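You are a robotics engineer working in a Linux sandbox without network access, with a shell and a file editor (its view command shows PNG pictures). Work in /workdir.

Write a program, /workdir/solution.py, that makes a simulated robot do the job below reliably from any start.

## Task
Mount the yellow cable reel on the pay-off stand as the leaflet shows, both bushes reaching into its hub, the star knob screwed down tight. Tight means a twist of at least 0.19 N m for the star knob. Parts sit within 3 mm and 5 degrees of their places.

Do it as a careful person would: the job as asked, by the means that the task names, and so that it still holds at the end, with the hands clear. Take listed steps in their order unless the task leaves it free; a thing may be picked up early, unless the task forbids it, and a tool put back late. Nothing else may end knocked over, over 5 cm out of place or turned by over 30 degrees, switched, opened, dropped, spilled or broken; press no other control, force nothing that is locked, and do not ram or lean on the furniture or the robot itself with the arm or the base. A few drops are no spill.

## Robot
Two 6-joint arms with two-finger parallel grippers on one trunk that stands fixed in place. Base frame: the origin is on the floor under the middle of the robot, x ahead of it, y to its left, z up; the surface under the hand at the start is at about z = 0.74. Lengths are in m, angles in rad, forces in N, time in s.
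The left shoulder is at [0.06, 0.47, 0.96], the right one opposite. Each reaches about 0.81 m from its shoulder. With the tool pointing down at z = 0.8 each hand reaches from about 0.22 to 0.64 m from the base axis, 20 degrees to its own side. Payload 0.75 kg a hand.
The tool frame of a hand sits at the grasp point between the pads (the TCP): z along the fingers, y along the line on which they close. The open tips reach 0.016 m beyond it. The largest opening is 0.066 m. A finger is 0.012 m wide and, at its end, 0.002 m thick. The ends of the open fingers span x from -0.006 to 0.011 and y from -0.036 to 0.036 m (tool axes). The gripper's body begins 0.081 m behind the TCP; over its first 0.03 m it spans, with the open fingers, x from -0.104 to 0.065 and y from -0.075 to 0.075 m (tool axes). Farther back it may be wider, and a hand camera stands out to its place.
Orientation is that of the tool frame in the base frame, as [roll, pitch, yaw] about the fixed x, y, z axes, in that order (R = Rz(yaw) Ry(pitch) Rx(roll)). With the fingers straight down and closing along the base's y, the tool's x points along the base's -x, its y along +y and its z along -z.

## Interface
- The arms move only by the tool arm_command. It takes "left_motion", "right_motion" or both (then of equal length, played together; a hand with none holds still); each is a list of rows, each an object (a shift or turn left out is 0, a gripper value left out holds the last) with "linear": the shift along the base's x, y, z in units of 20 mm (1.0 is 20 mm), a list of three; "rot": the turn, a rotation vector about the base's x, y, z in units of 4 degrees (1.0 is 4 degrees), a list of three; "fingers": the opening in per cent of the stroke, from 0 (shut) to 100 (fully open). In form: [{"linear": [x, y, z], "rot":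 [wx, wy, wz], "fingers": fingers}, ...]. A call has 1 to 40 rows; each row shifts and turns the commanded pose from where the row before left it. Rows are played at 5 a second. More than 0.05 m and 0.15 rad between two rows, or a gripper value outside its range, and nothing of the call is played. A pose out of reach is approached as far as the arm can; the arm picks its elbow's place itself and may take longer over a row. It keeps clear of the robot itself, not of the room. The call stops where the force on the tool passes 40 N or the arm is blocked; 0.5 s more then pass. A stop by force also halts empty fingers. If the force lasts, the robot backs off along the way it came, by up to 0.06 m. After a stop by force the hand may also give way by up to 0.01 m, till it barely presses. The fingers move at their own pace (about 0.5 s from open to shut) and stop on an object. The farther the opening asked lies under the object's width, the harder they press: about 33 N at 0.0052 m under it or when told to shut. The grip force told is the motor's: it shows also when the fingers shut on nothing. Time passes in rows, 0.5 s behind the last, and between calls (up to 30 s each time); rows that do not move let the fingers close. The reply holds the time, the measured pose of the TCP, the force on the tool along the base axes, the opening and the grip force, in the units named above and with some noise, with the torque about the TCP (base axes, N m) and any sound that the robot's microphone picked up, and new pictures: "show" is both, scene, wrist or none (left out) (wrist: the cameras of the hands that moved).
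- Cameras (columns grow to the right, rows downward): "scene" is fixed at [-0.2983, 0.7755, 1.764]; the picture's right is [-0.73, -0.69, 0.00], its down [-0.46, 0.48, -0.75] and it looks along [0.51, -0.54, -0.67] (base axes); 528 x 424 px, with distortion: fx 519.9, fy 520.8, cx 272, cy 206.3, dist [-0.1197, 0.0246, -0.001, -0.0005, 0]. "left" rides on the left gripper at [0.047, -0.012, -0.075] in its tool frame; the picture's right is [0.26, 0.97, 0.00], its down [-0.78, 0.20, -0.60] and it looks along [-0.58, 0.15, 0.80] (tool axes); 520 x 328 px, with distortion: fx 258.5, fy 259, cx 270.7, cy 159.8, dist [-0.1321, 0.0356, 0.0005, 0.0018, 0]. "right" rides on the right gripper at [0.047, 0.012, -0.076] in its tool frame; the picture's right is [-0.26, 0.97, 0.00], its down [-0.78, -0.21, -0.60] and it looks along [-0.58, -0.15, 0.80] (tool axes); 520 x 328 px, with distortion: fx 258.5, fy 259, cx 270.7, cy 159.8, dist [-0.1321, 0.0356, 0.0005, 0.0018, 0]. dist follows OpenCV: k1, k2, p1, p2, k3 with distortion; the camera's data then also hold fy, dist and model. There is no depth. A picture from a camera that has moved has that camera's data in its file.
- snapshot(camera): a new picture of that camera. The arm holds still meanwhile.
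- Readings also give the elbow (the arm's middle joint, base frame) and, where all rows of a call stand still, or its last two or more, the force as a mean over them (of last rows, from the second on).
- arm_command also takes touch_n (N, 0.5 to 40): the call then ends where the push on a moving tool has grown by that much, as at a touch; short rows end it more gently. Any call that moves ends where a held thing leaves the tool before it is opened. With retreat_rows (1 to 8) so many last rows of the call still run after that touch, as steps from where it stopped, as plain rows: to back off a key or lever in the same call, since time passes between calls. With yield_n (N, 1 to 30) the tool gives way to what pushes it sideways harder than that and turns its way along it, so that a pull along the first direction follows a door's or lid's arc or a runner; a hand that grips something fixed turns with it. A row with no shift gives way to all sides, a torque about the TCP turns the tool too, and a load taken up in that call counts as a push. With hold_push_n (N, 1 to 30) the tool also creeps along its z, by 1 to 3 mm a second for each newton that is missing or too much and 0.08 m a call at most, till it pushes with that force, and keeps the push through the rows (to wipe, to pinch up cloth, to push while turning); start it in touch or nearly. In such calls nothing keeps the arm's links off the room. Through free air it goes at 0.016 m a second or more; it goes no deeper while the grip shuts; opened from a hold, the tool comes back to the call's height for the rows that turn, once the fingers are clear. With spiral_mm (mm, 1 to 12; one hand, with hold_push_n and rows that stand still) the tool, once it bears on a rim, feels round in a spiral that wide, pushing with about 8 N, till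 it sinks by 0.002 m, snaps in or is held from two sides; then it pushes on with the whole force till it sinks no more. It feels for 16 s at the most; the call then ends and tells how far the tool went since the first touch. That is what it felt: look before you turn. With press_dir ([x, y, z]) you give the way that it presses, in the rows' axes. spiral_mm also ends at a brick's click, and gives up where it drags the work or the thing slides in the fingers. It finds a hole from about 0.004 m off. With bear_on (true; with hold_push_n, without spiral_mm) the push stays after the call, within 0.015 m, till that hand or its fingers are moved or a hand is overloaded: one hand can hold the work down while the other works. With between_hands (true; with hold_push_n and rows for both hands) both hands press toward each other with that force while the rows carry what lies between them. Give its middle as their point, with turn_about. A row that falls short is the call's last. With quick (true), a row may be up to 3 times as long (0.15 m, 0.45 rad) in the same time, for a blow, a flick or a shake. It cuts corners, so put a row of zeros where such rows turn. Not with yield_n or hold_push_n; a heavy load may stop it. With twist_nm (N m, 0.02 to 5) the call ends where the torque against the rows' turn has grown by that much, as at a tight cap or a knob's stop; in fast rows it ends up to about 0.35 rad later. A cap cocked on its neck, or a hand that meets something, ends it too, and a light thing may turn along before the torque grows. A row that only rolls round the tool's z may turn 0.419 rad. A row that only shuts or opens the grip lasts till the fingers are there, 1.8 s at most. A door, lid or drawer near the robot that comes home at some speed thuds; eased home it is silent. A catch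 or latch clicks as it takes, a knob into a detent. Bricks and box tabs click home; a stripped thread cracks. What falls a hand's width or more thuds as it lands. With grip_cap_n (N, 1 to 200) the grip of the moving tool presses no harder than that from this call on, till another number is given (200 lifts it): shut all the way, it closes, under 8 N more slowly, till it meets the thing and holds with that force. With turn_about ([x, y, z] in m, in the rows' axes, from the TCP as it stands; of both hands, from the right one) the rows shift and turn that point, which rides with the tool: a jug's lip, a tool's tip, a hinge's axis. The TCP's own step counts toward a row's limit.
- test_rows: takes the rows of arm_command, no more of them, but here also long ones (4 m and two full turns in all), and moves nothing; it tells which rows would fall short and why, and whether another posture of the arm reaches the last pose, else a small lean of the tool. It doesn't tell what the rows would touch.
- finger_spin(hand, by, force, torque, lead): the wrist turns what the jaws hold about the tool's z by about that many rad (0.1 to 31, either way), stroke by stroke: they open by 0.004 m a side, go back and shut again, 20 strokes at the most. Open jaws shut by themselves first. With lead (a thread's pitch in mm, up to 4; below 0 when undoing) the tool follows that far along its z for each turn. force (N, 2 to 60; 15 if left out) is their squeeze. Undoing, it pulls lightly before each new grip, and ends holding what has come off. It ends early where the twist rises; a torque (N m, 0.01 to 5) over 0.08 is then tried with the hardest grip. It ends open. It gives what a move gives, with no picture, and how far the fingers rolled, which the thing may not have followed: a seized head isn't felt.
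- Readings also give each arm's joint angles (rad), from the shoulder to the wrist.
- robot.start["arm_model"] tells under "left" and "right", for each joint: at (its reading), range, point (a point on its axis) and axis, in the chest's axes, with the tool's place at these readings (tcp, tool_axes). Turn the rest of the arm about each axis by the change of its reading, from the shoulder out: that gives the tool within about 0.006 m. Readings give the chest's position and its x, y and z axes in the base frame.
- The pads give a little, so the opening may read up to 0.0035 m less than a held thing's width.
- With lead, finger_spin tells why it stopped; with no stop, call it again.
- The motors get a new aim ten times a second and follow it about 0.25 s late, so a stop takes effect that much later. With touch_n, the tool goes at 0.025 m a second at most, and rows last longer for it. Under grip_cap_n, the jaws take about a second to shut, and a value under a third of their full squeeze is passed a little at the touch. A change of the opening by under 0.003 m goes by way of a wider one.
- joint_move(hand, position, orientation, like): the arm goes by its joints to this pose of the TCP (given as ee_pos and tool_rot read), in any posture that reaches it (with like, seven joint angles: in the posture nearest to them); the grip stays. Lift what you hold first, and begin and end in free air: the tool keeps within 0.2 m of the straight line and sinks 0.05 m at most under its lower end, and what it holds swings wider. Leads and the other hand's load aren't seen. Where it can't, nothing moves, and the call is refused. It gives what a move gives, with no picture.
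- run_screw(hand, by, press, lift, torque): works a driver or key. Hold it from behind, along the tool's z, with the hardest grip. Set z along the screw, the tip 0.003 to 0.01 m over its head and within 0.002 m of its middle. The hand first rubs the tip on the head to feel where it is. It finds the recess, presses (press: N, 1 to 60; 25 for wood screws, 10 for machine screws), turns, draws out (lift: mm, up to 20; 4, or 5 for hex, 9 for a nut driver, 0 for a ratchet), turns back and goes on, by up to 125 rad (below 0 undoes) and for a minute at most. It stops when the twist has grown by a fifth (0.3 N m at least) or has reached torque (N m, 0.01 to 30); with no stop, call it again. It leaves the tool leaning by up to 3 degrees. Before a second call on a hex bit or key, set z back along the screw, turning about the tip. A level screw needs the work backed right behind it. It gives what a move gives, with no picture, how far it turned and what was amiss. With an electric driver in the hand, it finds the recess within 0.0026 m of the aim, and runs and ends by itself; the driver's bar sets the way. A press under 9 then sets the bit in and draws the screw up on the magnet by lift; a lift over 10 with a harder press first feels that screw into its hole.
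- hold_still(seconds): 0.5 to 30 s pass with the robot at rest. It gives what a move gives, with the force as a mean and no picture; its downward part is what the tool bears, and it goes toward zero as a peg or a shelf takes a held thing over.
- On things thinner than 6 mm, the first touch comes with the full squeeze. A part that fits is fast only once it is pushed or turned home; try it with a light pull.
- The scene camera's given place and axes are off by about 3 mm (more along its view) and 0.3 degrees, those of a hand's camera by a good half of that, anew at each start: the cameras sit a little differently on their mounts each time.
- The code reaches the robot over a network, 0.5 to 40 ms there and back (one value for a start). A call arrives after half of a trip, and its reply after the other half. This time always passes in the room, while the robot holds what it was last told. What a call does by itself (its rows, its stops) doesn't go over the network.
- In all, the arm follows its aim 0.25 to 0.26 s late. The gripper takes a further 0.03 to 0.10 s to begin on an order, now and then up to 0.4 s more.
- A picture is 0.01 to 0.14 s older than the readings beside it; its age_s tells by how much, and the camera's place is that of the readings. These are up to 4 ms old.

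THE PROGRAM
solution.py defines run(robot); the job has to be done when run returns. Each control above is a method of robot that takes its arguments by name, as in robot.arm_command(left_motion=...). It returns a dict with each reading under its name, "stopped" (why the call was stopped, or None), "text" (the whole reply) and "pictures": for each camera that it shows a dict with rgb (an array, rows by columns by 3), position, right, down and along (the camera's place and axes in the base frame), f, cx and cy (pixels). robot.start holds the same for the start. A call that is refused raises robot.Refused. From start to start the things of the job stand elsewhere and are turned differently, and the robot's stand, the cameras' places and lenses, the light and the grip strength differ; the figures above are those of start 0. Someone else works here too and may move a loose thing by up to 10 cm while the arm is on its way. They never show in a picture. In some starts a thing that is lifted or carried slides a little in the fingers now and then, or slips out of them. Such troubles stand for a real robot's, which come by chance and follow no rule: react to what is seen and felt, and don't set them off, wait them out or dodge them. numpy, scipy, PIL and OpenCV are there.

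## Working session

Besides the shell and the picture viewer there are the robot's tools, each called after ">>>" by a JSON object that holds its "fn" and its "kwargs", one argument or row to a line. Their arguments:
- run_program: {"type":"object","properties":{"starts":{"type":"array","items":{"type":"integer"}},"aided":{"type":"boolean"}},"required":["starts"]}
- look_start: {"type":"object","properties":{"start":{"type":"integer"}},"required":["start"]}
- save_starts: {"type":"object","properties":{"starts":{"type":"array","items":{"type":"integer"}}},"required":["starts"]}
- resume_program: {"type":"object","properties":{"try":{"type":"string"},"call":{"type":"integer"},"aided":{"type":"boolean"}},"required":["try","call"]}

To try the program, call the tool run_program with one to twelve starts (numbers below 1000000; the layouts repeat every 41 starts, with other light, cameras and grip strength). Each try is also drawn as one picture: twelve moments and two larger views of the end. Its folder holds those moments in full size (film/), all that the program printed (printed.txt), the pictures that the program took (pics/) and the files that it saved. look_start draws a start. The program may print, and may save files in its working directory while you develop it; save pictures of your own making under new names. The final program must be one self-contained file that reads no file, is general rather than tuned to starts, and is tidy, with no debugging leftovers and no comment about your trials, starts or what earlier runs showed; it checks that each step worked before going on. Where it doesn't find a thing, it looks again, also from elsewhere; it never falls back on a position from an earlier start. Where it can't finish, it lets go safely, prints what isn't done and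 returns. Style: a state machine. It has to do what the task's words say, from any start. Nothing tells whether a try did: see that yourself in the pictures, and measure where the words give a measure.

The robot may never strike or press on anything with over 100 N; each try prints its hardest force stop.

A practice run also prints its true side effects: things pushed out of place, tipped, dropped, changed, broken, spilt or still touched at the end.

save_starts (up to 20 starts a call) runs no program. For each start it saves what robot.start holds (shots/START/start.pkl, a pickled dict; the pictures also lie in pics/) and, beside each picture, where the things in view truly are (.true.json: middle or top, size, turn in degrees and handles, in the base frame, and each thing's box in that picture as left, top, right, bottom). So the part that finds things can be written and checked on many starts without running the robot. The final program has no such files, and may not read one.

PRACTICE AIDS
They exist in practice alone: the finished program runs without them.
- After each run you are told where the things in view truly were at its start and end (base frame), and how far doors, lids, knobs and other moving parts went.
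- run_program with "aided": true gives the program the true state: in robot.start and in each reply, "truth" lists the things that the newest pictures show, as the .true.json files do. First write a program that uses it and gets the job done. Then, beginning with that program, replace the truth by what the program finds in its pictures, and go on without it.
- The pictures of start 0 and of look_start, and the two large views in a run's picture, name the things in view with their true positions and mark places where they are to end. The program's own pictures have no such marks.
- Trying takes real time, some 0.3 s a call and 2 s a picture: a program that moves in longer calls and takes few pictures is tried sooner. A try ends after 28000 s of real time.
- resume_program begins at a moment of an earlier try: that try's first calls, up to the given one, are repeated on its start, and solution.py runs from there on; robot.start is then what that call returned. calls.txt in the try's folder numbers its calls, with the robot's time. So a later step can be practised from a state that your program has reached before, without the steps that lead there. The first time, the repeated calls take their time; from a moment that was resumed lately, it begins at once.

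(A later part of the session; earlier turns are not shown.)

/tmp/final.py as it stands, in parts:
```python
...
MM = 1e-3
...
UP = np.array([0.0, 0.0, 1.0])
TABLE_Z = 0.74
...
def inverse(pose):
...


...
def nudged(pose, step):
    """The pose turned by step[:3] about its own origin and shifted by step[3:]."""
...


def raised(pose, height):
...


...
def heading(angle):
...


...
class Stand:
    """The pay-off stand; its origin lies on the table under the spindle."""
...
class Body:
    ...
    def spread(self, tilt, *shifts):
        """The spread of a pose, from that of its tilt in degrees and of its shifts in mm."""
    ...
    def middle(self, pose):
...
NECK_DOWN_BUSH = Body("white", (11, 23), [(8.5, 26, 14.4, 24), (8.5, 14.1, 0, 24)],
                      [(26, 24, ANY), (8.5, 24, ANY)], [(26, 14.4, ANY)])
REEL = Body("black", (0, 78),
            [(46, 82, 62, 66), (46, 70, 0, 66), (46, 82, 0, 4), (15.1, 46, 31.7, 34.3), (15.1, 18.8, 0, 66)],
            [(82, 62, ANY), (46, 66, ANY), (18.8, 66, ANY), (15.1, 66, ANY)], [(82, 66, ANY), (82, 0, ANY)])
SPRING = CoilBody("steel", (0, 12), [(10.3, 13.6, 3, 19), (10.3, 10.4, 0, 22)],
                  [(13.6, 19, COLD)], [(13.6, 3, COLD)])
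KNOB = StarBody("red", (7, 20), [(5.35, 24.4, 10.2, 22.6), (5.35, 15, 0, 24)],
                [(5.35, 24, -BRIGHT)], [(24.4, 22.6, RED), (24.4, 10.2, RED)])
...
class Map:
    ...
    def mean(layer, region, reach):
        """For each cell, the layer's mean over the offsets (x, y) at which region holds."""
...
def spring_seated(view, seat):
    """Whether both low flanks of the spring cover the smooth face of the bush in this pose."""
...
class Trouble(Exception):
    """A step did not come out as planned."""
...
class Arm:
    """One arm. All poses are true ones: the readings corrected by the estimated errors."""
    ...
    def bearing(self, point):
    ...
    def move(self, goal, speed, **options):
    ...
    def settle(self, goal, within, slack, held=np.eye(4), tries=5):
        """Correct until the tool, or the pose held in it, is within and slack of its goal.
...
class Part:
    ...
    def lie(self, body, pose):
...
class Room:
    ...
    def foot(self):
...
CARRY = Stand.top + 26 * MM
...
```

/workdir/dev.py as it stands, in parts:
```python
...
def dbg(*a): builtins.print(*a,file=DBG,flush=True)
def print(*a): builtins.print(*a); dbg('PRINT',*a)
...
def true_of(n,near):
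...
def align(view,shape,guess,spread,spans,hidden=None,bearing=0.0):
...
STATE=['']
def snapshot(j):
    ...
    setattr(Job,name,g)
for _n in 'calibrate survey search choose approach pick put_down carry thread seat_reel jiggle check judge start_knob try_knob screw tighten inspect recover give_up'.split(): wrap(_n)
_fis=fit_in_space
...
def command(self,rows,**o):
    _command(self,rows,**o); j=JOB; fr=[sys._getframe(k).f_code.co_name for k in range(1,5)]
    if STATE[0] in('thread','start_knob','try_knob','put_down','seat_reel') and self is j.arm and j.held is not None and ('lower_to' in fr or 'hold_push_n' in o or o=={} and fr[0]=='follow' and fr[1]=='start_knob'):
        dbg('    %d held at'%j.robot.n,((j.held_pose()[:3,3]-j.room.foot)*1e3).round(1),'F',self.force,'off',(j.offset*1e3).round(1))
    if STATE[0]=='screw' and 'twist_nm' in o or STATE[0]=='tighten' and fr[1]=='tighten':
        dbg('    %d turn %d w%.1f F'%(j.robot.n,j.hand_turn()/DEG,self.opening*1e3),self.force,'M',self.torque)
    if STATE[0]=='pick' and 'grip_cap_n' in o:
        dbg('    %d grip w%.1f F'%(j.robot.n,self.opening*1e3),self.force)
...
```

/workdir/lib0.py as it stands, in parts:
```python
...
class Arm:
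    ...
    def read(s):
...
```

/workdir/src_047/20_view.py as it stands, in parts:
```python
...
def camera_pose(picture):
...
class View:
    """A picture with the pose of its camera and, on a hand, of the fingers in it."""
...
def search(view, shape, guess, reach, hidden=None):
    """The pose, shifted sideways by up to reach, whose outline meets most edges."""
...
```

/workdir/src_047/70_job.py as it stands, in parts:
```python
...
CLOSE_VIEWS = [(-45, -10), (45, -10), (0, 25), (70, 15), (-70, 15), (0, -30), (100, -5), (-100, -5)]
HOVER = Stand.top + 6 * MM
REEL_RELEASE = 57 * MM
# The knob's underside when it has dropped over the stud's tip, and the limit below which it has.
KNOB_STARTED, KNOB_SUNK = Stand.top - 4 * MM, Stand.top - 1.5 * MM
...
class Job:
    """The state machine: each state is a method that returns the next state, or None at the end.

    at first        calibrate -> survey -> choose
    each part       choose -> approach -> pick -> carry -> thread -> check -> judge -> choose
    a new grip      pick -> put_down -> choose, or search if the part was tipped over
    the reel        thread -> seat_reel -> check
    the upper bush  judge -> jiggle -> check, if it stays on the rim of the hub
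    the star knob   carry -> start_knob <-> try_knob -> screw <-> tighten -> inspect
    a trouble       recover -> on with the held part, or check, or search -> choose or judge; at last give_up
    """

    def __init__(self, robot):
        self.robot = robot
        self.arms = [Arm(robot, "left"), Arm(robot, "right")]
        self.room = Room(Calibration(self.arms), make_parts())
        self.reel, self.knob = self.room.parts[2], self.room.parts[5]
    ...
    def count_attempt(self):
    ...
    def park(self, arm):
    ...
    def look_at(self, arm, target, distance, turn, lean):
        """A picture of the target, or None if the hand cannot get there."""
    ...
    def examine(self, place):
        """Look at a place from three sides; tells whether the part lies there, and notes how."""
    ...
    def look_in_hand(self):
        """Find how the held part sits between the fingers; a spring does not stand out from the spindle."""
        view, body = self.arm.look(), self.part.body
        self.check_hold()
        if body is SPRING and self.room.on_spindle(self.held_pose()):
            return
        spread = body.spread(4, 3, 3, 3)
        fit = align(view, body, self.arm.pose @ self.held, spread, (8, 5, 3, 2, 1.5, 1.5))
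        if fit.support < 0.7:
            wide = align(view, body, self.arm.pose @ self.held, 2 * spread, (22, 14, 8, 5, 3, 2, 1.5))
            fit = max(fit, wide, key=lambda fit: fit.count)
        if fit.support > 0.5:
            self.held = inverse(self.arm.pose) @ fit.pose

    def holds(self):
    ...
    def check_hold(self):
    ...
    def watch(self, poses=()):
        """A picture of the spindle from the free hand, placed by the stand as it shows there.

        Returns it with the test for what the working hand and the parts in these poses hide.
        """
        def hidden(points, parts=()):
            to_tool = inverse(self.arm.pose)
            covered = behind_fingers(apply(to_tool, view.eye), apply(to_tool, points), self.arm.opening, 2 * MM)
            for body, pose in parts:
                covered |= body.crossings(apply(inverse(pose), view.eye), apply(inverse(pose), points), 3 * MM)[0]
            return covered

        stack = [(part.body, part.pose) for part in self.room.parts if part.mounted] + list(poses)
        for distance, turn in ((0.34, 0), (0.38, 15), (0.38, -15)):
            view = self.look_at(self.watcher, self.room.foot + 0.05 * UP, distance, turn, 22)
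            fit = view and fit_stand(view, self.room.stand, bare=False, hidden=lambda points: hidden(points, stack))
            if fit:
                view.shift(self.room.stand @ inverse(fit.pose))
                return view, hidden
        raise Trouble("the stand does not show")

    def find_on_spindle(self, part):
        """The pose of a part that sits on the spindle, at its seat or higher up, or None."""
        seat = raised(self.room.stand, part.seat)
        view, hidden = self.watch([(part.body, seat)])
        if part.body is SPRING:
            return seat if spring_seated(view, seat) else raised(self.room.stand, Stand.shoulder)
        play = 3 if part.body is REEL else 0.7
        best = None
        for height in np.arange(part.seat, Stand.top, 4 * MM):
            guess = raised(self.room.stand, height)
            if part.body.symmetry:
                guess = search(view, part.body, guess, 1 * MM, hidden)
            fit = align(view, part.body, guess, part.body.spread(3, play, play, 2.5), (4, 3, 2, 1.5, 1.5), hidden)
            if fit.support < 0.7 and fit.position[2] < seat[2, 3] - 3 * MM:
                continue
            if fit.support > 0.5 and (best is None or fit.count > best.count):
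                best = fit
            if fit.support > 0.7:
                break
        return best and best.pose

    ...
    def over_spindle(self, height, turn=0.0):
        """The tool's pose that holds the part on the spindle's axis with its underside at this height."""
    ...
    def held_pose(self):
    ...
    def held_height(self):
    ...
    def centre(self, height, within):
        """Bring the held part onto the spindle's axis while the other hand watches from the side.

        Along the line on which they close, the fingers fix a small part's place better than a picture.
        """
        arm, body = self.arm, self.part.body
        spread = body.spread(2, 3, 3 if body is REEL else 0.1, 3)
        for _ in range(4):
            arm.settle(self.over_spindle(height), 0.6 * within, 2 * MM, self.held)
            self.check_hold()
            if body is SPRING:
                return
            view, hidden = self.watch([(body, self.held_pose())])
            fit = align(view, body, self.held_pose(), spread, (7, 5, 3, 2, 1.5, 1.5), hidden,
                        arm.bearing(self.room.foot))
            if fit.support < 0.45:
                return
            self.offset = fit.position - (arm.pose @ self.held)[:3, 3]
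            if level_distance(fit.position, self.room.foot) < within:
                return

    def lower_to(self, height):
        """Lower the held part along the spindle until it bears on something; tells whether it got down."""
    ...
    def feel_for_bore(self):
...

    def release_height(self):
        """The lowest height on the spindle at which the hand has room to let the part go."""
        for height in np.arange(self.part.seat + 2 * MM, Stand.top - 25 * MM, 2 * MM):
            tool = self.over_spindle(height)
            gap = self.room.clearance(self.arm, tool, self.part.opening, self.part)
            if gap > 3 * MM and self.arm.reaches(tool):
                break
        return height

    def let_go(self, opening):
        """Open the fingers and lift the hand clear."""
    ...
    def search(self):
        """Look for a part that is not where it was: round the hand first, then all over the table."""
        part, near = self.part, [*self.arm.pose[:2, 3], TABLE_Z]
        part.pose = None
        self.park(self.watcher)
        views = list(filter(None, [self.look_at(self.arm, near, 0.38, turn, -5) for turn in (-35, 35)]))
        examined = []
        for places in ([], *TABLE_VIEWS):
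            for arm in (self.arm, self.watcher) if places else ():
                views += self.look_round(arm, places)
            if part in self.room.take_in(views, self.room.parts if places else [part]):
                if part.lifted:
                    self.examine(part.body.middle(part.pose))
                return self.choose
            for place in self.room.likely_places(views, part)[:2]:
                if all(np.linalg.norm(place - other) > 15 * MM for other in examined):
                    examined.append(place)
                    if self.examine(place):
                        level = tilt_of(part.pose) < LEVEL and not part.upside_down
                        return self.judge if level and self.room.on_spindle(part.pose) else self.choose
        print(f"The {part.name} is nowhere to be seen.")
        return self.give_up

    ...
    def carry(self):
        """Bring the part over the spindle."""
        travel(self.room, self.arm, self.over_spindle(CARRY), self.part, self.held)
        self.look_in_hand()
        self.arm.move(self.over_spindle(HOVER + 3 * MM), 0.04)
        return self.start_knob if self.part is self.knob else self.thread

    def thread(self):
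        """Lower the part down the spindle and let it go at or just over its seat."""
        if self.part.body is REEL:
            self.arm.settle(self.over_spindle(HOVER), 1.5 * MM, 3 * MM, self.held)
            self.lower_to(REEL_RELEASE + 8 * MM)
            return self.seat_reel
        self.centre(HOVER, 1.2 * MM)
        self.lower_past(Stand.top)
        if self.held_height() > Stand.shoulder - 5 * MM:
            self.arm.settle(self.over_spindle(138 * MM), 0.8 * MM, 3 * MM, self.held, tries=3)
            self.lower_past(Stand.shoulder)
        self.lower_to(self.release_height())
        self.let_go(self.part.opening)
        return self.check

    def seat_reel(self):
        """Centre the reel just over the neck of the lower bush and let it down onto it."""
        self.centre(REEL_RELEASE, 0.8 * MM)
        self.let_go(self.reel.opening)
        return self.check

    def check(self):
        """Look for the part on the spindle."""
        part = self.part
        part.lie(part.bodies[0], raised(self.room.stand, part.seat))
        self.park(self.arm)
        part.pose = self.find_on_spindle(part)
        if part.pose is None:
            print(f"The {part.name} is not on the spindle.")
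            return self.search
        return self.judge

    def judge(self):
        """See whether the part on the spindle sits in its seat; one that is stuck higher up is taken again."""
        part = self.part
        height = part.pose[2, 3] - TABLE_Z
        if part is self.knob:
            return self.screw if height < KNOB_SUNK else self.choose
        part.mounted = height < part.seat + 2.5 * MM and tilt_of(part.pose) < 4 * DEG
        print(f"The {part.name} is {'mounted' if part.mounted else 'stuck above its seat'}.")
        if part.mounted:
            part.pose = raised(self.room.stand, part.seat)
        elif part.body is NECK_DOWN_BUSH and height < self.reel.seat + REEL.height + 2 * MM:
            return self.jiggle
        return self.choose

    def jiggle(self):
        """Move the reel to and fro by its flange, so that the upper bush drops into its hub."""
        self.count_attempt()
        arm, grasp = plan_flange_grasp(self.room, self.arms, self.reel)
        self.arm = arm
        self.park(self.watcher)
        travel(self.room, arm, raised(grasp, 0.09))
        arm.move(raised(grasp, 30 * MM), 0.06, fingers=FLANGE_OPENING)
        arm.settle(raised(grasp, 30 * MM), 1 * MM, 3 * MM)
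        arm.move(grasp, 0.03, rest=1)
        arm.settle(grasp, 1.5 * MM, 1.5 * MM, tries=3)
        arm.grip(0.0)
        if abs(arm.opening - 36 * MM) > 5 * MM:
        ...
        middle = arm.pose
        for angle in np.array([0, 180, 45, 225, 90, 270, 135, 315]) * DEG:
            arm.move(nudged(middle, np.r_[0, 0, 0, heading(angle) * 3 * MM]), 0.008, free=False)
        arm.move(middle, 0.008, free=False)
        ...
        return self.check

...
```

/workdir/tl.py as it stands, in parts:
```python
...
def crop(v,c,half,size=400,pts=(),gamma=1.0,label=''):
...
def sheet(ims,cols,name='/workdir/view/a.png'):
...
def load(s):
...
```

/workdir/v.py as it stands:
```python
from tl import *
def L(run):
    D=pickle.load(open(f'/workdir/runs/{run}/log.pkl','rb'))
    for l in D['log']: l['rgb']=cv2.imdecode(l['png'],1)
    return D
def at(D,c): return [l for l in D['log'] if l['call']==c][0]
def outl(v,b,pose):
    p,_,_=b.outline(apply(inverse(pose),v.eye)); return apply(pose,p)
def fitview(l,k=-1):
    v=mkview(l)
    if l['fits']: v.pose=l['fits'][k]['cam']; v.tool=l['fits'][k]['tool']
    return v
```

```bash
cd /workdir; export MALLOC_TRIM_THRESHOLD_=1000000000 MALLOC_MMAP_THRESHOLD_=1000000000; cat > j1.py <<'E'
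from v import *
import json
def pic(run,n):
    j=json.load(open(f'runs/{run}/pics/{n}.json')); j['rgb']=cv2.imread(f'runs/{run}/pics/{n}.png')[:,:,::-1]; return View(j,camera_pose(j))
ims=[crop(pic('048_start36',n),[0.397,0.12,0.85],45,250,label=n) for n in '250_right 282_left 303_right 328_right 351_right 375_right 399_right 425_right 448_right 474_right 497_right 520_right'.split()]
sheet(ims,6)
E
python j1.py; for f in $(grep -l JIGGLE runs/04[5679]*/dbg.txt); do echo $f; grep -B4 "JIGGLE" $f | grep "find_on" | tail -1 | cut -c1-160;  grep "find_on_spindle reel" $f | tail -1 | cut -c1-160; done | head -50
```

```text
runs/045_start175/dbg.txt
    179 find_on_spindle upper s0.94 n93 d[ 0.1 -0.   6.1] r[-1.1 -2.1 -0. ] at[  0.1  -0.  101.1] tilt2.4 true [0.397, 0.07, 0.853] t178 y-51.0
    143 find_on_spindle reel s0.89 n257 d[ 0.3  0.6 -1.8] r[-0.1  0.1 -0. ] at[ 0.3  0.6 37.2] tilt0.1 true [0.397, 0.07, 0.812] t0 y-90.0
runs/045_start181/dbg.txt
    212 find_on_spindle upper s0.93 n92 d[0.1 0.1 2. ] r[ 1.1  0.4 -0. ] at[  0.1   0.1 101. ] tilt1.2 true [0.447, -0.03, 0.853] t178 y-89.0
    168 find_on_spindle reel s0.88 n254 d[ 0.3 -0.1 -1.1] r[-0.1  0.3 -0. ] at[ 0.3 -0.1 37.9] tilt0.3 true [0.447, -0.03, 0.812] t0 y163.0
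runs/046_start206/dbg.txt
    234 find_on_spindle upper s0.90 n89 d[0.2 0.  6. ] r[-0.6 -2.1 -0. ] at[  0.2   0.  101. ] tilt2.2 true [0.397, 0.07, 0.853] t178 y-21.0
    198 find_on_spindle reel s0.91 n259 d[ 0.2  0.7 -1.4] r[-0.1  0.2 -0. ] at[ 0.2  0.7 37.6] tilt0.2 true [0.397, 0.071, 0.812] t0 y62.0
runs/046_start223/dbg.txt
    211 find_on_spindle upper s0.86 n86 d[-0.2 -0.3  6.4] r[-2.3 -0.2  0. ] at[ -0.2  -0.3 101.4] tilt2.3 true [0.497, -0.08, 0.853] t178 y-43.0
    177 find_on_spindle reel s0.88 n252 d[ 0.6  0.3 -1.4] r[ 0.1  0.2 -0. ] at[ 0.6  0.3 37.6] tilt0.2 true [0.497, -0.079, 0.812] t0 y53.0
runs/046_start224/dbg.txt
    171 find_on_spindle upper s0.90 n90 d[-0.3 -0.1  2.5] r[-2.3  0.7 -0. ] at[ -0.3  -0.1 101.5] tilt2.4 true [0.397, 0.02, 0.853] t178 y-103.0
    141 find_on_spindle reel s0.91 n261 d[ 0.9  0.6 -1.2] r[-0.1  0.3 -0. ] at[ 0.9  0.6 37.8] tilt0.3 true [0.398, 0.021, 0.812] t0 y79.0
runs/047_start215/dbg.txt
    240 find_on_spindle upper s0.94 n93 d[0.5 0.  3.3] r[-0.1  2.7  0. ] at[ 0.5  0.  98.3] tilt2.7 true [0.497, 0.07, 0.853] t178 y-44.0
    181 find_on_spindle reel s0.90 n256 d[ 2.3  1.2 -4.9] r[-0.2  0.8 -0. ] at[ 2.3  1.2 34.1] tilt0.8 true [0.498, 0.07, 0.812] t0 y59.0
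runs/047_start259/dbg.txt
    189 find_on_spindle upper s0.93 n92 d[0.5 0.4 2.2] r[ 0.2 -1.3 -0. ] at[  0.5   0.4 101.2] tilt1.3 true [0.397, -0.03, 0.853] t178 y-46.0
    159 find_on_spindle reel s0.90 n255 d[ 0.2  0.5 -1.2] r[ 0.   0.1 -0. ] at[ 0.2  0.5 37.8] tilt0.1 
runs/047_start266/dbg.txt
    180 find_on_spindle upper s0.95 n95 d[-0.3 -0.3  2. ] r[-0.4  1.8 -0. ] at[ -0.3  -0.3 101. ] tilt1.8 true [0.447, 0.02, 0.854] t178 y-20.0
    140 find_on_spindle reel s0.89 n261 d[ 2.   0.9 -1.8] r[-0.   0.2 -0. ] at[ 2.   0.9 37.2] tilt0.2 true [0.448, 0.02, 0.812] t0 y-96.0
runs/047_start269/dbg.txt
    199 find_on_spindle upper s0.93 n93 d[-0.1 -0.1  2.4] r[-1.9  0.9 -0. ] at[ -0.1  -0.1 101.4] tilt2.1 true [0.447, 0.02, 0.853] t178 y-133.0
    169 find_on_spindle reel s0.89 n256 d[ 1.1  1.1 -1.4] r[-0.   0.2 -0. ] at[ 1.1  1.1 37.6] tilt0.2 true [0.447, 0.021, 0.812] t0 y-81.0
runs/047_start273/dbg.txt
    200 find_on_spindle upper s0.95 n95 d[-0.  -0.2  6.2] r[-2.2  0.2 -0. ] at[ -0.   -0.2 101.2] tilt2.2 true [0.447, -0.03, 0.853] t178 y-49.0
    168 find_on_spindle reel s0.87 n245 d[ 0.3  0.8 -1.3] r[-0.2  0.2 -0. ] at[ 0.3  0.8 37.7] tilt0.2 
runs/049_start39/dbg.txt
    219 find_on_spindle upper s0.94 n91 d[ 0.3 -0.2  6.4] r[ 1.2 -2.2 -0. ] at[  0.3  -0.2 101.4] tilt2.5 true [0.497, 0.02, 0.854] t178 y-78.0
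    184 find_on_spindle reel s0.87 n249 d[-0.7  0.  -1.3] r[ 0.   0.1 -0. ] at[-0.7  0.  37.7] tilt0.1 true [0.496, 0.02, 0.812] t0 y148.0
```

View /workdir/view/a.png

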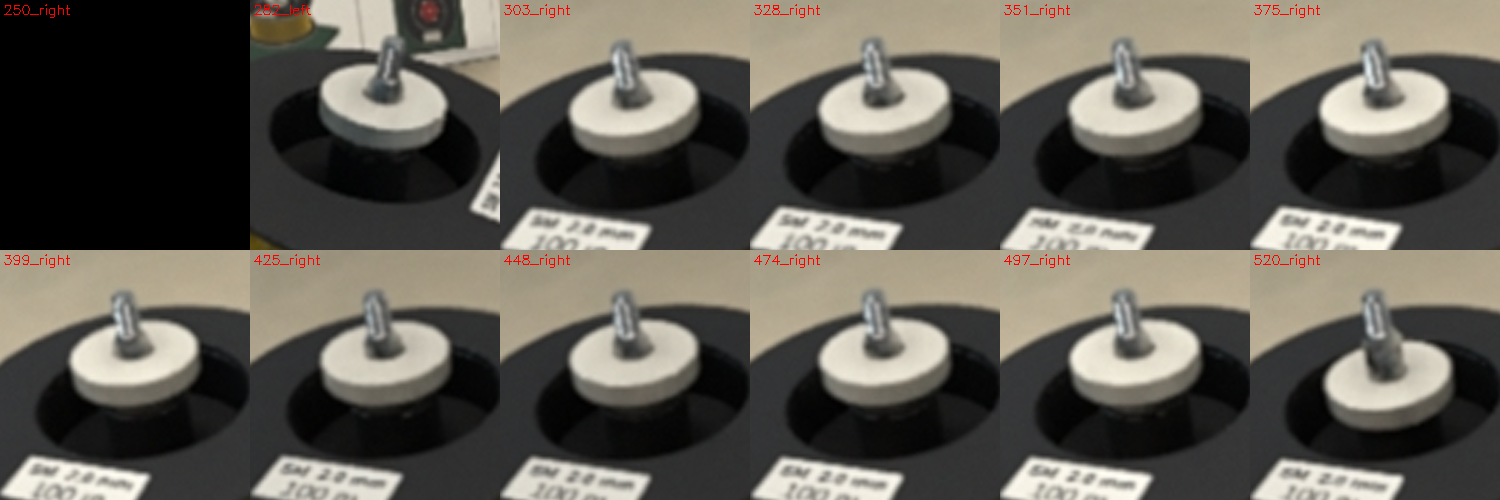

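```bash
cd /workdir; cat > j2.py <<'E'
import re,glob,sys,numpy as np
np.set_printoptions(linewidth=220,suppress=True)
for d in sorted(glob.glob('runs/%s*'%sys.argv[1])):
    try: t=open(d+'/dbg.txt').read()
    except: continue
    for m in re.finditer(r'(\d+) t\d+ JIGGLE\n(?:.*\n)*?(\d+) t\d+ (CHECK|RECOVER)',t):
        a,b=int(m[1]),int(m[2]); R=open(d+'/replies.txt').read(); P=[];F=[]
        for n in range(a+1,b+1):
            s=re.search(r'--- %d .*\n(.*)'%n,R)[1]
            w=float(re.search(r'gripper_width: ([-0-9.]+)',s)[1])
            if w<.041: P.append(eval(re.search(r'ee_pos: (\[.*?\])',s)[1])); F.append(eval(re.search(r'ft_force: (\[.*?\])',s)[1]))
        if not P: continue
        P=np.array(P); print(d[5:],'left' if 'left_ee' in s else 'right',P[0],*['(%.1f %.1f %.1f)'%tuple(p) for p in (P[1:]-P[0])*1e3],'Fmax %.0f'%np.linalg.norm(F,axis=1).max())
E
python j2.py 04[5679]
```

```text
045_start175 left [0.4481 0.1082 0.8546] (0.6 -0.3 0.3) (-0.7 1.0 0.4) (-0.2 0.4 0.1) (-0.4 0.5 0.1) (-1.0 1.3 0.4) (-0.2 0.3 0.1) (-1.8 1.3 0.4) (-0.2 -0.3 0.4) (-0.6 -0.1 0.4) Fmax 13
045_start181 right [ 0.4517 -0.0995  0.8514] (2.8 1.3 1.4) (1.0 0.4 0.5) (3.0 1.8 1.3) (1.0 0.6 0.7) (2.4 1.8 1.6) (1.6 0.6 0.7) (1.3 0.6 0.8) (1.7 0.2 0.9) (1.6 0.2 1.0) Fmax 16
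046_start206 left [0.4471 0.1072 0.8551] (0.6 -0.3 0.1) (-0.3 0.6 0.2) (0.0 0.5 0.1) (0.0 0.2 0.2) (-0.5 1.0 0.2) (0.7 -0.6 0.1) (-1.0 1.3 0.2) (0.9 -0.8 0.0) (0.4 -0.1 0.4) Fmax 15
046_start223 right [ 0.5138 -0.1462  0.8538] (1.2 0.4 0.2) (-0.2 -0.7 -0.4) (1.2 0.4 -0.1) (-0.9 -1.1 -0.7) (0.4 -0.3 -0.2) (-0.5 -0.8 -0.5) (-0.1 -0.5 -0.1) (0.6 -0.1 0.1) (0.8 0.0 -0.1) Fmax 15
046_start224 left [ 0.3373 -0.0062  0.8574] (0.7 -1.1 0.0) (-0.1 0.0 0.3) (0.0 0.5 0.5) (0.6 -0.8 0.3) (0.0 0.7 0.3) (1.0 -1.8 0.0) (-0.5 1.3 0.0) (0.7 -1.3 0.1) (0.4 -0.2 0.1) Fmax 13
047_start215 left [0.4989 0.1352 0.8541] (0.2 -0.4 0.1) (-2.0 0.6 0.0) (-0.7 0.3 -0.1) (-0.7 0.2 -0.1) (-1.1 0.4 -0.4) (0.0 -0.8 0.1) (-1.7 0.6 -0.4) (0.5 -1.1 0.1) (-0.2 -0.4 -0.2) Fmax 16
047_start259 right [ 0.4373 -0.0772  0.8549] (1.3 1.1 -0.1) (-0.7 -0.4 0.1) (1.4 1.9 0.0) (-1.2 -0.6 0.1) (0.3 1.3 0.1) (-0.1 -0.2 -0.2) (-0.5 -0.1 -0.1) (-0.4 -0.2 0.0) (-0.4 -0.2 0.0) Fmax 14
047_start266 left [0.3827 0.0217 0.8521] (0.6 -0.6 0.2) (0.2 -0.1 0.0) (0.5 -0.3 0.2) (0.6 -1.1 0.2) (0.2 -0.1 0.1) (0.9 -2.3 0.5) (-0.6 -0.5 -0.1) (0.7 -2.2 0.4) (0.3 -1.9 0.2) Fmax 17
047_start269 left [0.3813 0.0177 0.8541] (1.3 -0.7 0.3) (0.8 0.5 0.2) (0.9 1.0 0.3) (-0.3 0.6 0.4) (-0.4 1.1 0.2) (0.2 0.0 0.6) (-0.3 2.3 0.2) (1.3 -0.5 0.6) (0.5 0.6 0.5) Fmax 15
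047_start273 right [ 0.4573 -0.0959  0.8532] (0.5 0.4 0.2) (-1.0 0.1 0.1) (1.0 1.2 0.7) (-1.3 -0.2 0.1) (0.0 0.7 0.7) (-1.1 -0.1 -0.1) (-0.8 0.1 0.1) (0.2 0.3 0.2) (0.2 0.2 0.1) Fmax 15
049_start39 left [0.4355 0.0027 0.8568] (0.5 -0.5 0.0) (-1.3 1.4 -0.3) (-1.0 1.3 -0.1) (-1.2 0.6 -0.3) (-1.5 1.3 -0.5) (-0.1 -1.2 -0.2) (-1.5 0.6 -0.5) (0.3 -1.6 0.2) (-0.8 -0.1 -0.3) Fmax 16
```

```bash
cd /workdir; cat > /tmp/e.py <<'E'
import sys; sys.path.insert(0,'/workdir'); from ed import sub
sub('70_job.py','''        spread = body.spread(4, 3, 3, 3)
        fit = align(view, body, self.arm.pose @ self.held, spread, (8, 5, 3, 2, 1.5, 1.5))
        if fit.support < 0.7:
            wide = align(view, body, self.arm.pose @ self.held, 2 * spread, (22, 14, 8, 5, 3, 2, 1.5))
            fit = max(fit, wide, key=lambda fit: fit.count)
''','''        guess, spread = self.arm.pose @ self.held, body.spread(4, 3, 3, 3)
        fit = align(view, body, guess, spread, (8, 5, 3, 2, 1.5, 1.5))
        if fit.support < 0.7:
            wide = align(view, body, guess, 2 * spread, (22, 14, 8, 5, 3, 2, 1.5))
            fit = max(fit, wide, key=lambda fit: fit.count)
        if body is SPRING:
            # Its ragged outline tells the direction in which it lies, but not its distance or tilt.
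            expected, seen = body.middle(guess) - view.eye, body.middle(fit.pose) - view.eye
            fit.pose = nudged(guess, np.r_[0, 0, 0, seen * (seen @ expected) / (seen @ seen) - expected])
''','''            return seat if spring_seated(view, seat) else raised(self.room.stand, Stand.shoulder)
''','''            return seat if spring_seated(view, seat) else None
''','''            if body is SPRING:
                return
            view, hidden''','''            view, hidden''',
'''    def release_height(self):''','''    def centre_on_stud(self):
        """Push the held spring to both ends of its play; tells whether it is round the stud."""
        outward, ends = heading(self.arm.bearing(self.room.foot)), []
        for way in (outward, -outward):
            self.arm.command([{}] * 10, hold_push_n=3, press_dir=way.tolist())
            self.check_hold()
            ends.append((self.held_pose()[:3, 3] - self.room.foot) @ outward)
        self.offset = self.offset - np.mean(ends) * outward
        return ends[0] - ends[1] < 18 * MM

    def release_height(self):''',
'''        return self.start_knob if self.part is self.knob else self.thread
''','''        return {KNOB: self.start_knob, SPRING: self.thread_spring}.get(self.part.body, self.thread)
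''','''self.over_spindle(138 * MM)''','''self.over_spindle(ON_STUD)''','''HOVER = Stand.top + 6 * MM
''','''# Heights of a held part's underside: over the stud's tip, round the stud, and of the reel when let go.
HOVER, ON_STUD, REEL_RELEASE = Stand.top + 6 * MM, Stand.top - 13 * MM, 57 * MM
''','''REEL_RELEASE = 57 * MM
''','',
'''    def seat_reel(self):''','''    def thread_spring(self):
        """Bring the spring, which does not stand out from the spindle, to its seat by feel."""
        arm = self.arm
        for shift in (0.0, 8 * MM, -8 * MM):
            self.offset = shift * heading(arm.bearing(self.room.foot))
            arm.settle(self.over_spindle(HOVER), 0.8 * MM, 2 * MM, self.held)
            if self.lower_to(ON_STUD) and self.centre_on_stud():
                break
            arm.move(raised(arm.pose, HOVER + 3 * MM - self.held_height()), 0.025, free=False)
        else:
            raise Trouble("the spring does not go over the stud")
        arm.settle(self.over_spindle(ON_STUD), 0.8 * MM, 3 * MM, self.held, tries=3)
        if not self.lower_to(self.release_height()):
            self.feel_for_bore()
        if self.held_height() > Stand.shoulder - 5 * MM:
            raise Trouble("the spring is caught on the spindle")
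        self.let_go(self.part.opening)
        return self.check

    def seat_reel(self):''',
'''        """Look for the part on the spindle."""
        part = self.part
        part.lie(part.bodies[0], raised(self.room.stand, part.seat))
        self.park(self.arm)
        part.pose = self.find_on_spindle(part)
        if part.pose is None:
            print(f"The {part.name} is not on the spindle.")
            return self.search
        return self.judge
''','''        """Look for the part on the spindle, with the other hand too if need be."""
        part = self.part
        part.lie(part.bodies[0], raised(self.room.stand, part.seat))
        for arm in (self.arm, self.watcher):
            self.arm = arm
            self.park(arm)
            pose = self.find_on_spindle(part)
            if pose is not None:
                part.pose = pose
                return self.judge
        print(f"The {part.name} is not on the spindle.")
        return self.search
''','''        elif part.body is NECK_DOWN_BUSH and height < self.reel.seat + REEL.height + 2 * MM:
''','''        elif part.body is NECK_DOWN_BUSH and height < self.reel.seat + REEL.height + 2 * MM and self.setbacks < 4:
''','''        """Move the reel to and fro by its flange, so that the upper bush drops into its hub."""
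        self.count_attempt()
''','''        """Move the reel to and fro by its flange, farther each time, so that the upper bush drops into its hub."""
        self.count_attempt()
        sway = min(5 + 1.5 * self.setbacks, 8) * MM
        self.setbacks += 1
''','heading(angle) * 3 * MM]), 0.008','heading(angle) * sway]), 0.008',
'''        """Look for a part that is not where it was: round the hand first, then all over the table."""
        part, near = self.part, [*self.arm.pose[:2, 3], TABLE_Z]
''','''        """Look for a part that is not where it was: round its last place first, then all over the table."""
        part = self.part
        near = [*(self.arm.pose if part.pose is None else part.pose)[:2, 3], TABLE_Z]
''','''    the star knob   carry''','''    the spring      carry -> thread_spring -> check
    the star knob   carry''')
E
python /tmp/e.py; sed -i "s/carry thread seat_reel/carry thread thread_spring seat_reel/; s/STATE\[0\] in('thread',/STATE[0] in('thread','thread_spring',/" dev.py
cat > exp_spring.py <<'E'
RESUME=[]
import random
ST=dict(k=None)
_cmd2=Arm.command
def command2(self,rows,**o):
    if ST['k'] is not None and self is JOB.arm:
        if len(rows)>ST['k']:
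            k=ST['k']; ST['k']=None
            rows=[dict(r) for r in rows[:k+1]]; rows[k]['fingers']=100
            _cmd2(self,rows+[{}]*3,**o); self.aim=self.joints; ST['dropped']=True; raise Trouble('TEST DROP')
        ST['k']-=len(rows)
    _cmd2(self,rows,**o)
Arm.command=command2
_ts=Job.thread_spring; _lg=Job.let_go; _search=Job.search
class Done(Exception): pass
def nolet(self,o): raise Done()
def thread_spring(self):
    if 'rnd' not in ST:
        ST['rnd']=r=random.Random(int(self.room.foot[0]*1e7)); ST['drops']=2
        held=self.held; Job.let_go=nolet
        for e in (0,r.choice([5,-5]),r.choice([9,-9,12,-12,15,-15])):
            dbg('TEST error',e); out=heading(self.arm.bearing(self.room.foot))
            self.held=inverse(self.arm.pose)@nudged(self.arm.pose@held,np.r_[0,0,0,out*e*MM])
            try: _ts(self)
            except Done: dbg('TEST ok, offset %.1f'%(self.offset@out*1e3))
            except Trouble as t: dbg('TEST',t)
            self.robot.snapshot(camera=self.arm.side); dbg('TEST',true_of('spring',self.room.foot),true_of('upper',self.room.foot+.1*UP))
            self.arm.move(raised(self.arm.pose,HOVER+5*MM-self.held_height()),0.03,free=False)
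            if not self.holds(): break
        self.held=held; Job.let_go=_lg; self.offset=np.zeros(3); self.check_hold()
    if ST['drops']:
        ST['drops']-=1; r=ST['rnd']; back=heading(self.arm.bearing(self.room.foot)+np.pi+r.uniform(-1,1))*r.choice([.03,.05,.08,.13,.18])
        goal=nudged(self.over_spindle(CARRY),np.r_[0,0,0,back])
        self.arm.move(self.over_spindle(CARRY),0.1); self.arm.move(goal,0.1); ST['k']=0; self.arm.move(goal,0.1)
    return _ts(self)
Job.thread_spring=thread_spring
def search2(self):
    if ST.pop('dropped',0):
        self.robot.hold_still(seconds=2); self.look_at(self.arm,self.room.foot,0.42,0,-5)
        c=[t for t in self.robot.truth if 'spring' in t['name']] or [t for t in self.robot.snapshot(camera='scene')['truth'] if 'spring' in t['name']]
        dbg('TEST lies',c and (c[0]['centre'],c[0]['tilt'],c[0]['yaw']),'foot',self.room.foot.round(3))
        if c:
            STATE[0]='oracle'; self.part.pose=None; ok=self.examine(np.array(c[0]['centre'])); dbg('TEST examine',ok); self.part.lifted=True
            self.part.pose=raised(self.room.stand,0.115)
    return _search(self)
Job.search=search2
_choose=Job.choose
Job.choose=lambda self: None if self.next_part is self.knob else _choose(self)
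E
cp exp_spring.py exp.py; sh build.sh; cat src/[1-7]*.py > /tmp/final.py; python lint.py /tmp/final.py
```

```text
unused local outline eye
```

>>> {"fn": "run_program", "kwargs": {
  "starts": [39,287,290,296,301,305,311,320,324,327],
  "aided": true
}}

```text
start 39: the program ran to its end; ended at 468 s after 331 calls; force stops 0; side effects: none; picture: runs/050_start39/film.png
truly, at the start (base frame, m): cork brake disc middle [0.344, 0.044, 0.744], turned 24.0 degrees; flanged bush middle [0.368, -0.261, 0.752], turned 66.0 degrees; yellow cable reel middle [0.469, 0.295, 0.773], turned -163.0 degrees; flanged bush middle [0.394, -0.126, 0.752], turned -83.0 degrees; brake spring middle [0.477, -0.111, 0.751], turned 34.0 degrees; star knob middle [0.479, -0.294, 0.752], turned -104.0 degrees
truly, at the end (base frame, m): yellow cable reel middle [0.497, 0.021, 0.812], turned -155.0 degrees; flanged bush middle [0.497, 0.02, 0.843], turned -71.0 degrees; brake spring middle [0.462, 0.03, 0.855], turned -122.0 degrees; star knob middle [0.479, -0.294, 0.752], turned -104.0 degrees; pay-off leaflet middle [0.724, 0.126, 0.873], turned -84.0 degrees
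Trouble: the cork disc is not where it was.
The cork disc is mounted.
The lower bush is mounted.
The reel is mounted.
The upper bush is stuck above its seat.
The upper bush is mounted.
Trouble: TEST DROP.
Trouble: TEST DROP.
The spring is mounted.

start 287: the program ran to its end; ended at 524 s after 367 calls; force stops 1, the hardest at 40 N; side effects: none; picture: runs/050_start287/film.png
truly, at the start (base frame, m): cork brake disc middle [0.433, -0.043, 0.744], turned 145.0 degrees; flanged bush middle [0.446, -0.204, 0.752], turned -19.0 degrees; yellow cable reel middle [0.462, 0.325, 0.773], turned -90.0 degrees; flanged bush middle [0.331, -0.103, 0.752], turned -106.0 degrees; brake spring middle [0.261, 0.135, 0.751], turned -63.0 degrees; star knob middle [0.528, -0.14, 0.752], turned -21.0 degrees
truly, at the end (base frame, m): yellow cable reel middle [0.398, 0.12, 0.812], turned -124.0 degrees; flanged bush middle [0.397, 0.12, 0.843], turned -92.0 degrees; brake spring middle [0.272, 0.136, 0.753], turned -107.0 degrees; star knob middle [0.528, -0.14, 0.752], turned -21.0 degrees; orbit crank middle [0.377, -0.765, 0.753], turned -90.0 degrees
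The cork disc is mounted.
The lower bush is mounted.
Trouble: the left arm was stopped: stopped in row 5 (left hand): the force on the tool passed its limit at 40 N (the readings are from after the stop); the commanded pose is now the measured one.
The reel is mounted.
The upper bush is stuck above its seat.
The upper bush is mounted.
Trouble: TEST DROP.
The spring is nowhere to be seen.
Not done: spring, star knob.

start 290: the program ran to its end; ended at 518 s after 346 calls; force stops 0; side effects: none; picture: runs/050_start290/film.png
truly, at the start (base frame, m): cork brake disc middle [0.405, -0.222, 0.744], turned -68.0 degrees; flanged bush middle [0.46, -0.483, 0.752], turned 21.0 degrees; yellow cable reel middle [0.525, 0.138, 0.773], turned 2.0 degrees; flanged bush middle [0.54, -0.219, 0.752], turned -73.0 degrees; brake spring middle [0.401, -0.368, 0.751], turned 80.0 degrees; star knob middle [0.606, -0.439, 0.752], turned 52.0 degrees
truly, at the end (base frame, m): yellow cable reel middle [0.547, -0.08, 0.812], turned -23.0 degrees; flanged bush middle [0.547, -0.08, 0.843], turned -93.0 degrees; brake spring middle [0.529, -0.152, 0.858], turned -16.0 degrees; star knob middle [0.606, -0.439, 0.752], turned 52.0 degrees
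The cork disc is mounted.
The lower bush is mounted.
The reel is mounted.
The upper bush is mounted.
Trouble: TEST DROP.
The spring is not on the spindle.
The spring is nowhere to be seen.
Not done: spring, star knob.

start 296: the program ran to its end; ended at 530 s after 353 calls; force stops 0; side effects: none; picture: runs/050_start296/film.png
truly, at the start (base frame, m): cork brake disc middle [0.548, -0.226, 0.744], turned -106.0 degrees; flanged bush middle [0.428, -0.016, 0.752], turned 75.0 degrees; yellow cable reel middle [0.302, 0.323, 0.773], turned -90.0 degrees; flanged bush middle [0.329, -0.019, 0.752], turned -54.0 degrees; brake spring middle [0.519, -0.085, 0.751], turned -67.0 degrees; star knob middle [0.526, 0.124, 0.752], turned -124.0 degrees
truly, at the end (base frame, m): yellow cable reel middle [0.397, 0.12, 0.812], turned -106.0 degrees; flanged bush middle [0.397, 0.12, 0.843], turned -93.0 degrees; brake spring middle [0.383, 0.087, 0.855], turned -8.0 degrees; star knob middle [0.489, 0.601, 0.752], turned -88.0 degrees; orbit crank middle [0.377, -0.765, 0.753], turned -90.0 degrees
The cork disc is mounted.
The lower bush is mounted.
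The reel is mounted.
The upper bush is mounted.
Trouble: TEST DROP.
The spring is not on the spindle.
The spring is nowhere to be seen.
Not done: spring, star knob.

start 301: the program ran to its end; ended at 482 s after 333 calls; force stops 0; side effects: none; picture: runs/050_start301/film.png
truly, at the start (base frame, m): 
truly, at the end (base frame, m): yellow cable reel middle [0.397, 0.07, 0.812], turned -154.0 degrees; brake spring middle [0.24, -0.109, 0.753], turned -101.0 degrees; star knob middle [0.218, 0.01, 0.752], turned 176.0 degrees; orbit crank middle [0.377, -0.815, 0.753], turned -90.0 degrees
The cork disc is mounted.
The lower bush is mounted.
The reel is mounted.
The upper bush is mounted.
Trouble: TEST DROP.
The spring is nowhere to be seen.
Not done: spring, star knob.

start 305: the program ran to its end; ended at 684 s after 478 calls; force stops 0; side effects: none; picture: runs/050_start305/film.png
truly, at the start (base frame, m): cork brake disc middle [0.416, -0.476, 0.744], turned 138.0 degrees; flanged bush middle [0.555, -0.206, 0.752], turned -130.0 degrees; yellow cable reel middle [0.458, 0.17, 0.773], turned 95.0 degrees; flanged bush middle [0.552, -0.326, 0.752], turned -68.0 degrees; brake spring middle [0.338, -0.372, 0.751], turned 132.0 degrees; star knob middle [0.354, -0.09, 0.752], turned 151.0 degrees
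truly, at the end (base frame, m): yellow cable reel middle [0.496, -0.08, 0.812], turned 41.0 degrees; flanged bush middle [0.497, -0.08, 0.843], turned -49.0 degrees; brake spring middle [0.458, -0.115, 0.856], turned 149.0 degrees; star knob middle [0.354, -0.09, 0.752], turned 151.0 degrees
The cork disc is mounted.
The lower bush is mounted.
Trouble: the reel is not where it was.
The reel is mounted.
The upper bush is stuck above its seat.
The upper bush is mounted.
Trouble: TEST DROP.
Trouble: TEST DROP.
Trouble: the spring is not where it was.
The spring is nowhere to be seen.
Not done: spring, star knob.

start 311: the program ran to its end; ended at 605 s after 430 calls; force stops 0; side effects: none; picture: runs/050_start311/film.png
truly, at the start (base frame, m): 
truly, at the end (base frame, m): yellow cable reel middle [0.397, 0.02, 0.812], turned -82.0 degrees; flanged bush middle [0.397, 0.02, 0.843], turned -115.0 degrees; brake spring middle [0.36, 0.02, 0.855], turned 89.0 degrees; star knob middle [0.588, -0.33, 0.752], turned 70.0 degrees
The cork disc is mounted.
Trouble: the fingers do not get down to the lower bush.
The lower bush is mounted.
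The reel is mounted.
The upper bush is stuck above its seat.
The upper bush is mounted.
Trouble: TEST DROP.
Trouble: TEST DROP.
The spring is not on the spindle.
The spring is nowhere to be seen.
Not done: spring, star knob.

start 320: the program ran to its end; ended at 452 s after 320 calls; force stops 0; side effects: none; picture: runs/050_start320/film.png
truly, at the start (base frame, m): cork brake disc middle [0.532, -0.337, 0.744], turned -79.0 degrees; flanged bush middle [0.271, -0.092, 0.752], turned -176.0 degrees; yellow cable reel middle [0.458, 0.284, 0.773], turned 88.0 degrees; flanged bush middle [0.428, -0.26, 0.752], turned -75.0 degrees; brake spring middle [0.272, -0.329, 0.751], turned 157.0 degrees; star knob middle [0.423, -0.41, 0.752], turned 129.0 degrees
truly, at the end (base frame, m): yellow cable reel middle [0.398, -0.08, 0.812], turned 15.0 degrees; flanged bush middle [0.397, -0.08, 0.843], turned -56.0 degrees; brake spring middle [0.372, -0.13, 0.856], turned 158.0 degrees; star knob middle [0.423, -0.41, 0.752], turned 129.0 degrees
The cork disc is mounted.
The lower bush is mounted.
The reel is mounted.
The upper bush is mounted.
Trouble: TEST DROP.
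The spring is nowhere to be seen.
Not done: spring, star knob.

start 324: the program ran to its end; ended at 527 s after 351 calls; force stops 0; side effects: none; picture: runs/050_start324/film.png
truly, at the start (base frame, m): cork brake disc middle [0.514, -0.332, 0.744], turned 16.0 degrees; flanged bush middle [0.28, -0.365, 0.752], turned -64.0 degrees; yellow cable reel middle [0.433, 0.142, 0.773], turned -24.0 degrees; flanged bush middle [0.414, -0.231, 0.752], turned -94.0 degrees; brake spring middle [0.267, -0.198, 0.751], turned -43.0 degrees; star knob middle [0.546, -0.194, 0.752], turned 1.0 degrees
truly, at the end (base frame, m): yellow cable reel middle [0.397, -0.08, 0.812], turned -38.0 degrees; brake spring middle [0.279, -0.405, 0.753], turned -131.0 degrees; star knob middle [0.546, -0.194, 0.752], turned 1.0 degrees
The cork disc is mounted.
The lower bush is mounted.
Trouble: the left arm was stopped: stopped in row 7 (left hand): the held thing left the tool; the commanded pose is now the measured one.
The reel is not on the spindle.
The reel is mounted.
The upper bush is mounted.
Trouble: TEST DROP.
The spring is nowhere to be seen.
Not done: spring, star knob.

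start 327: the program ran to its end; ended at 485 s after 344 calls; force stops 0; side effects: none; picture: runs/050_start327/film.png
truly, at the start (base frame, m): cork brake disc middle [0.247, -0.247, 0.744], turned 8.0 degrees; flanged bush middle [0.515, -0.105, 0.752], turned -102.0 degrees; yellow cable reel middle [0.406, 0.215, 0.773], turned -113.0 degrees; flanged bush middle [0.283, -0.141, 0.752], turned -112.0 degrees; brake spring middle [0.371, -0.173, 0.751], turned 67.0 degrees; star knob middle [0.406, -0.316, 0.752], turned 98.0 degrees; pay-off leaflet middle [0.7, -0.059, 0.873], turned -95.0 degrees
truly, at the end (base frame, m): yellow cable reel middle [0.397, 0.02, 0.812], turned -130.0 degrees; flanged bush middle [0.397, 0.02, 0.843], turned -140.0 degrees; brake spring middle [0.346, 0.002, 0.856], turned 59.0 degrees; star knob middle [0.406, -0.316, 0.752], turned 98.0 degrees
The cork disc is mounted.
The lower bush is mounted.
The reel is mounted.
The upper bush is mounted.
Trouble: TEST DROP.
The spring is nowhere to be seen.
Not done: spring, star knob.
```

```bash
cd /workdir; ls; wc -l src/*.py; ls -d runs/* 2>/dev/null | tail -15
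```

```text
a.py
b.py
build.sh
c.py
cal1.pkl
cal1.py
cal2.py
cal3.py
d1.py
d2.py
d3.py
d4.py
d5.py
d6.py
d7.py
d8.py
d9.py
dbg.txt
dev.py
dev_old.py
dims.py
ed.py
exp.py
exp_drop.py
exp_drop2.py
exp_knob.py
exp_miss.py
exp_reel.py
exp_spring.py
exp_stack.py
exp_turn.py
fin1.py
fin2.py
final_048.py
fr1.py
fr2.py
fr3.py
fr4.py
g1.py
g2.py
geo.py
j1.py
j2.py
lay.pkl
lay.py
lib0.py
lint.py
mkdrops.py
mont.py
pics
r1.py
r2.py
r3.py
r4.py
rooms.pkl
runs
sh_.sh
shots
sl.py
sm.py
solution.py
sp0.py
sp1.py
sp2.py
sp3.py
sp4.py
sp5.py
sp6.py
sp7.py
spref.pkl
springs.pkl
src
src_035plus
src_041
src_044
src_046
src_047
src_pre_recovery
st1.py
st2.py
st3.py
st4.py
start0
sv.out
sv.py
sv2.py
t2.py
t3.py
t4.py
t5.py
t6.py
t7.py
t8.py
t9.py
t_core.py
tl.py
v.py
view
   106 src/10_base.py
   206 src/20_view.py
   187 src/30_shapes.py
   267 src/40_find.py
   269 src/50_arm.py
   441 src/60_plan.py
   668 src/70_job.py
  2144 total
runs/048_start39
runs/048_start40
runs/049_start35
runs/049_start36
runs/049_start39
runs/050_start287
runs/050_start290
runs/050_start296
runs/050_start301
runs/050_start305
runs/050_start311
runs/050_start320
runs/050_start324
runs/050_start327
runs/050_start39
```

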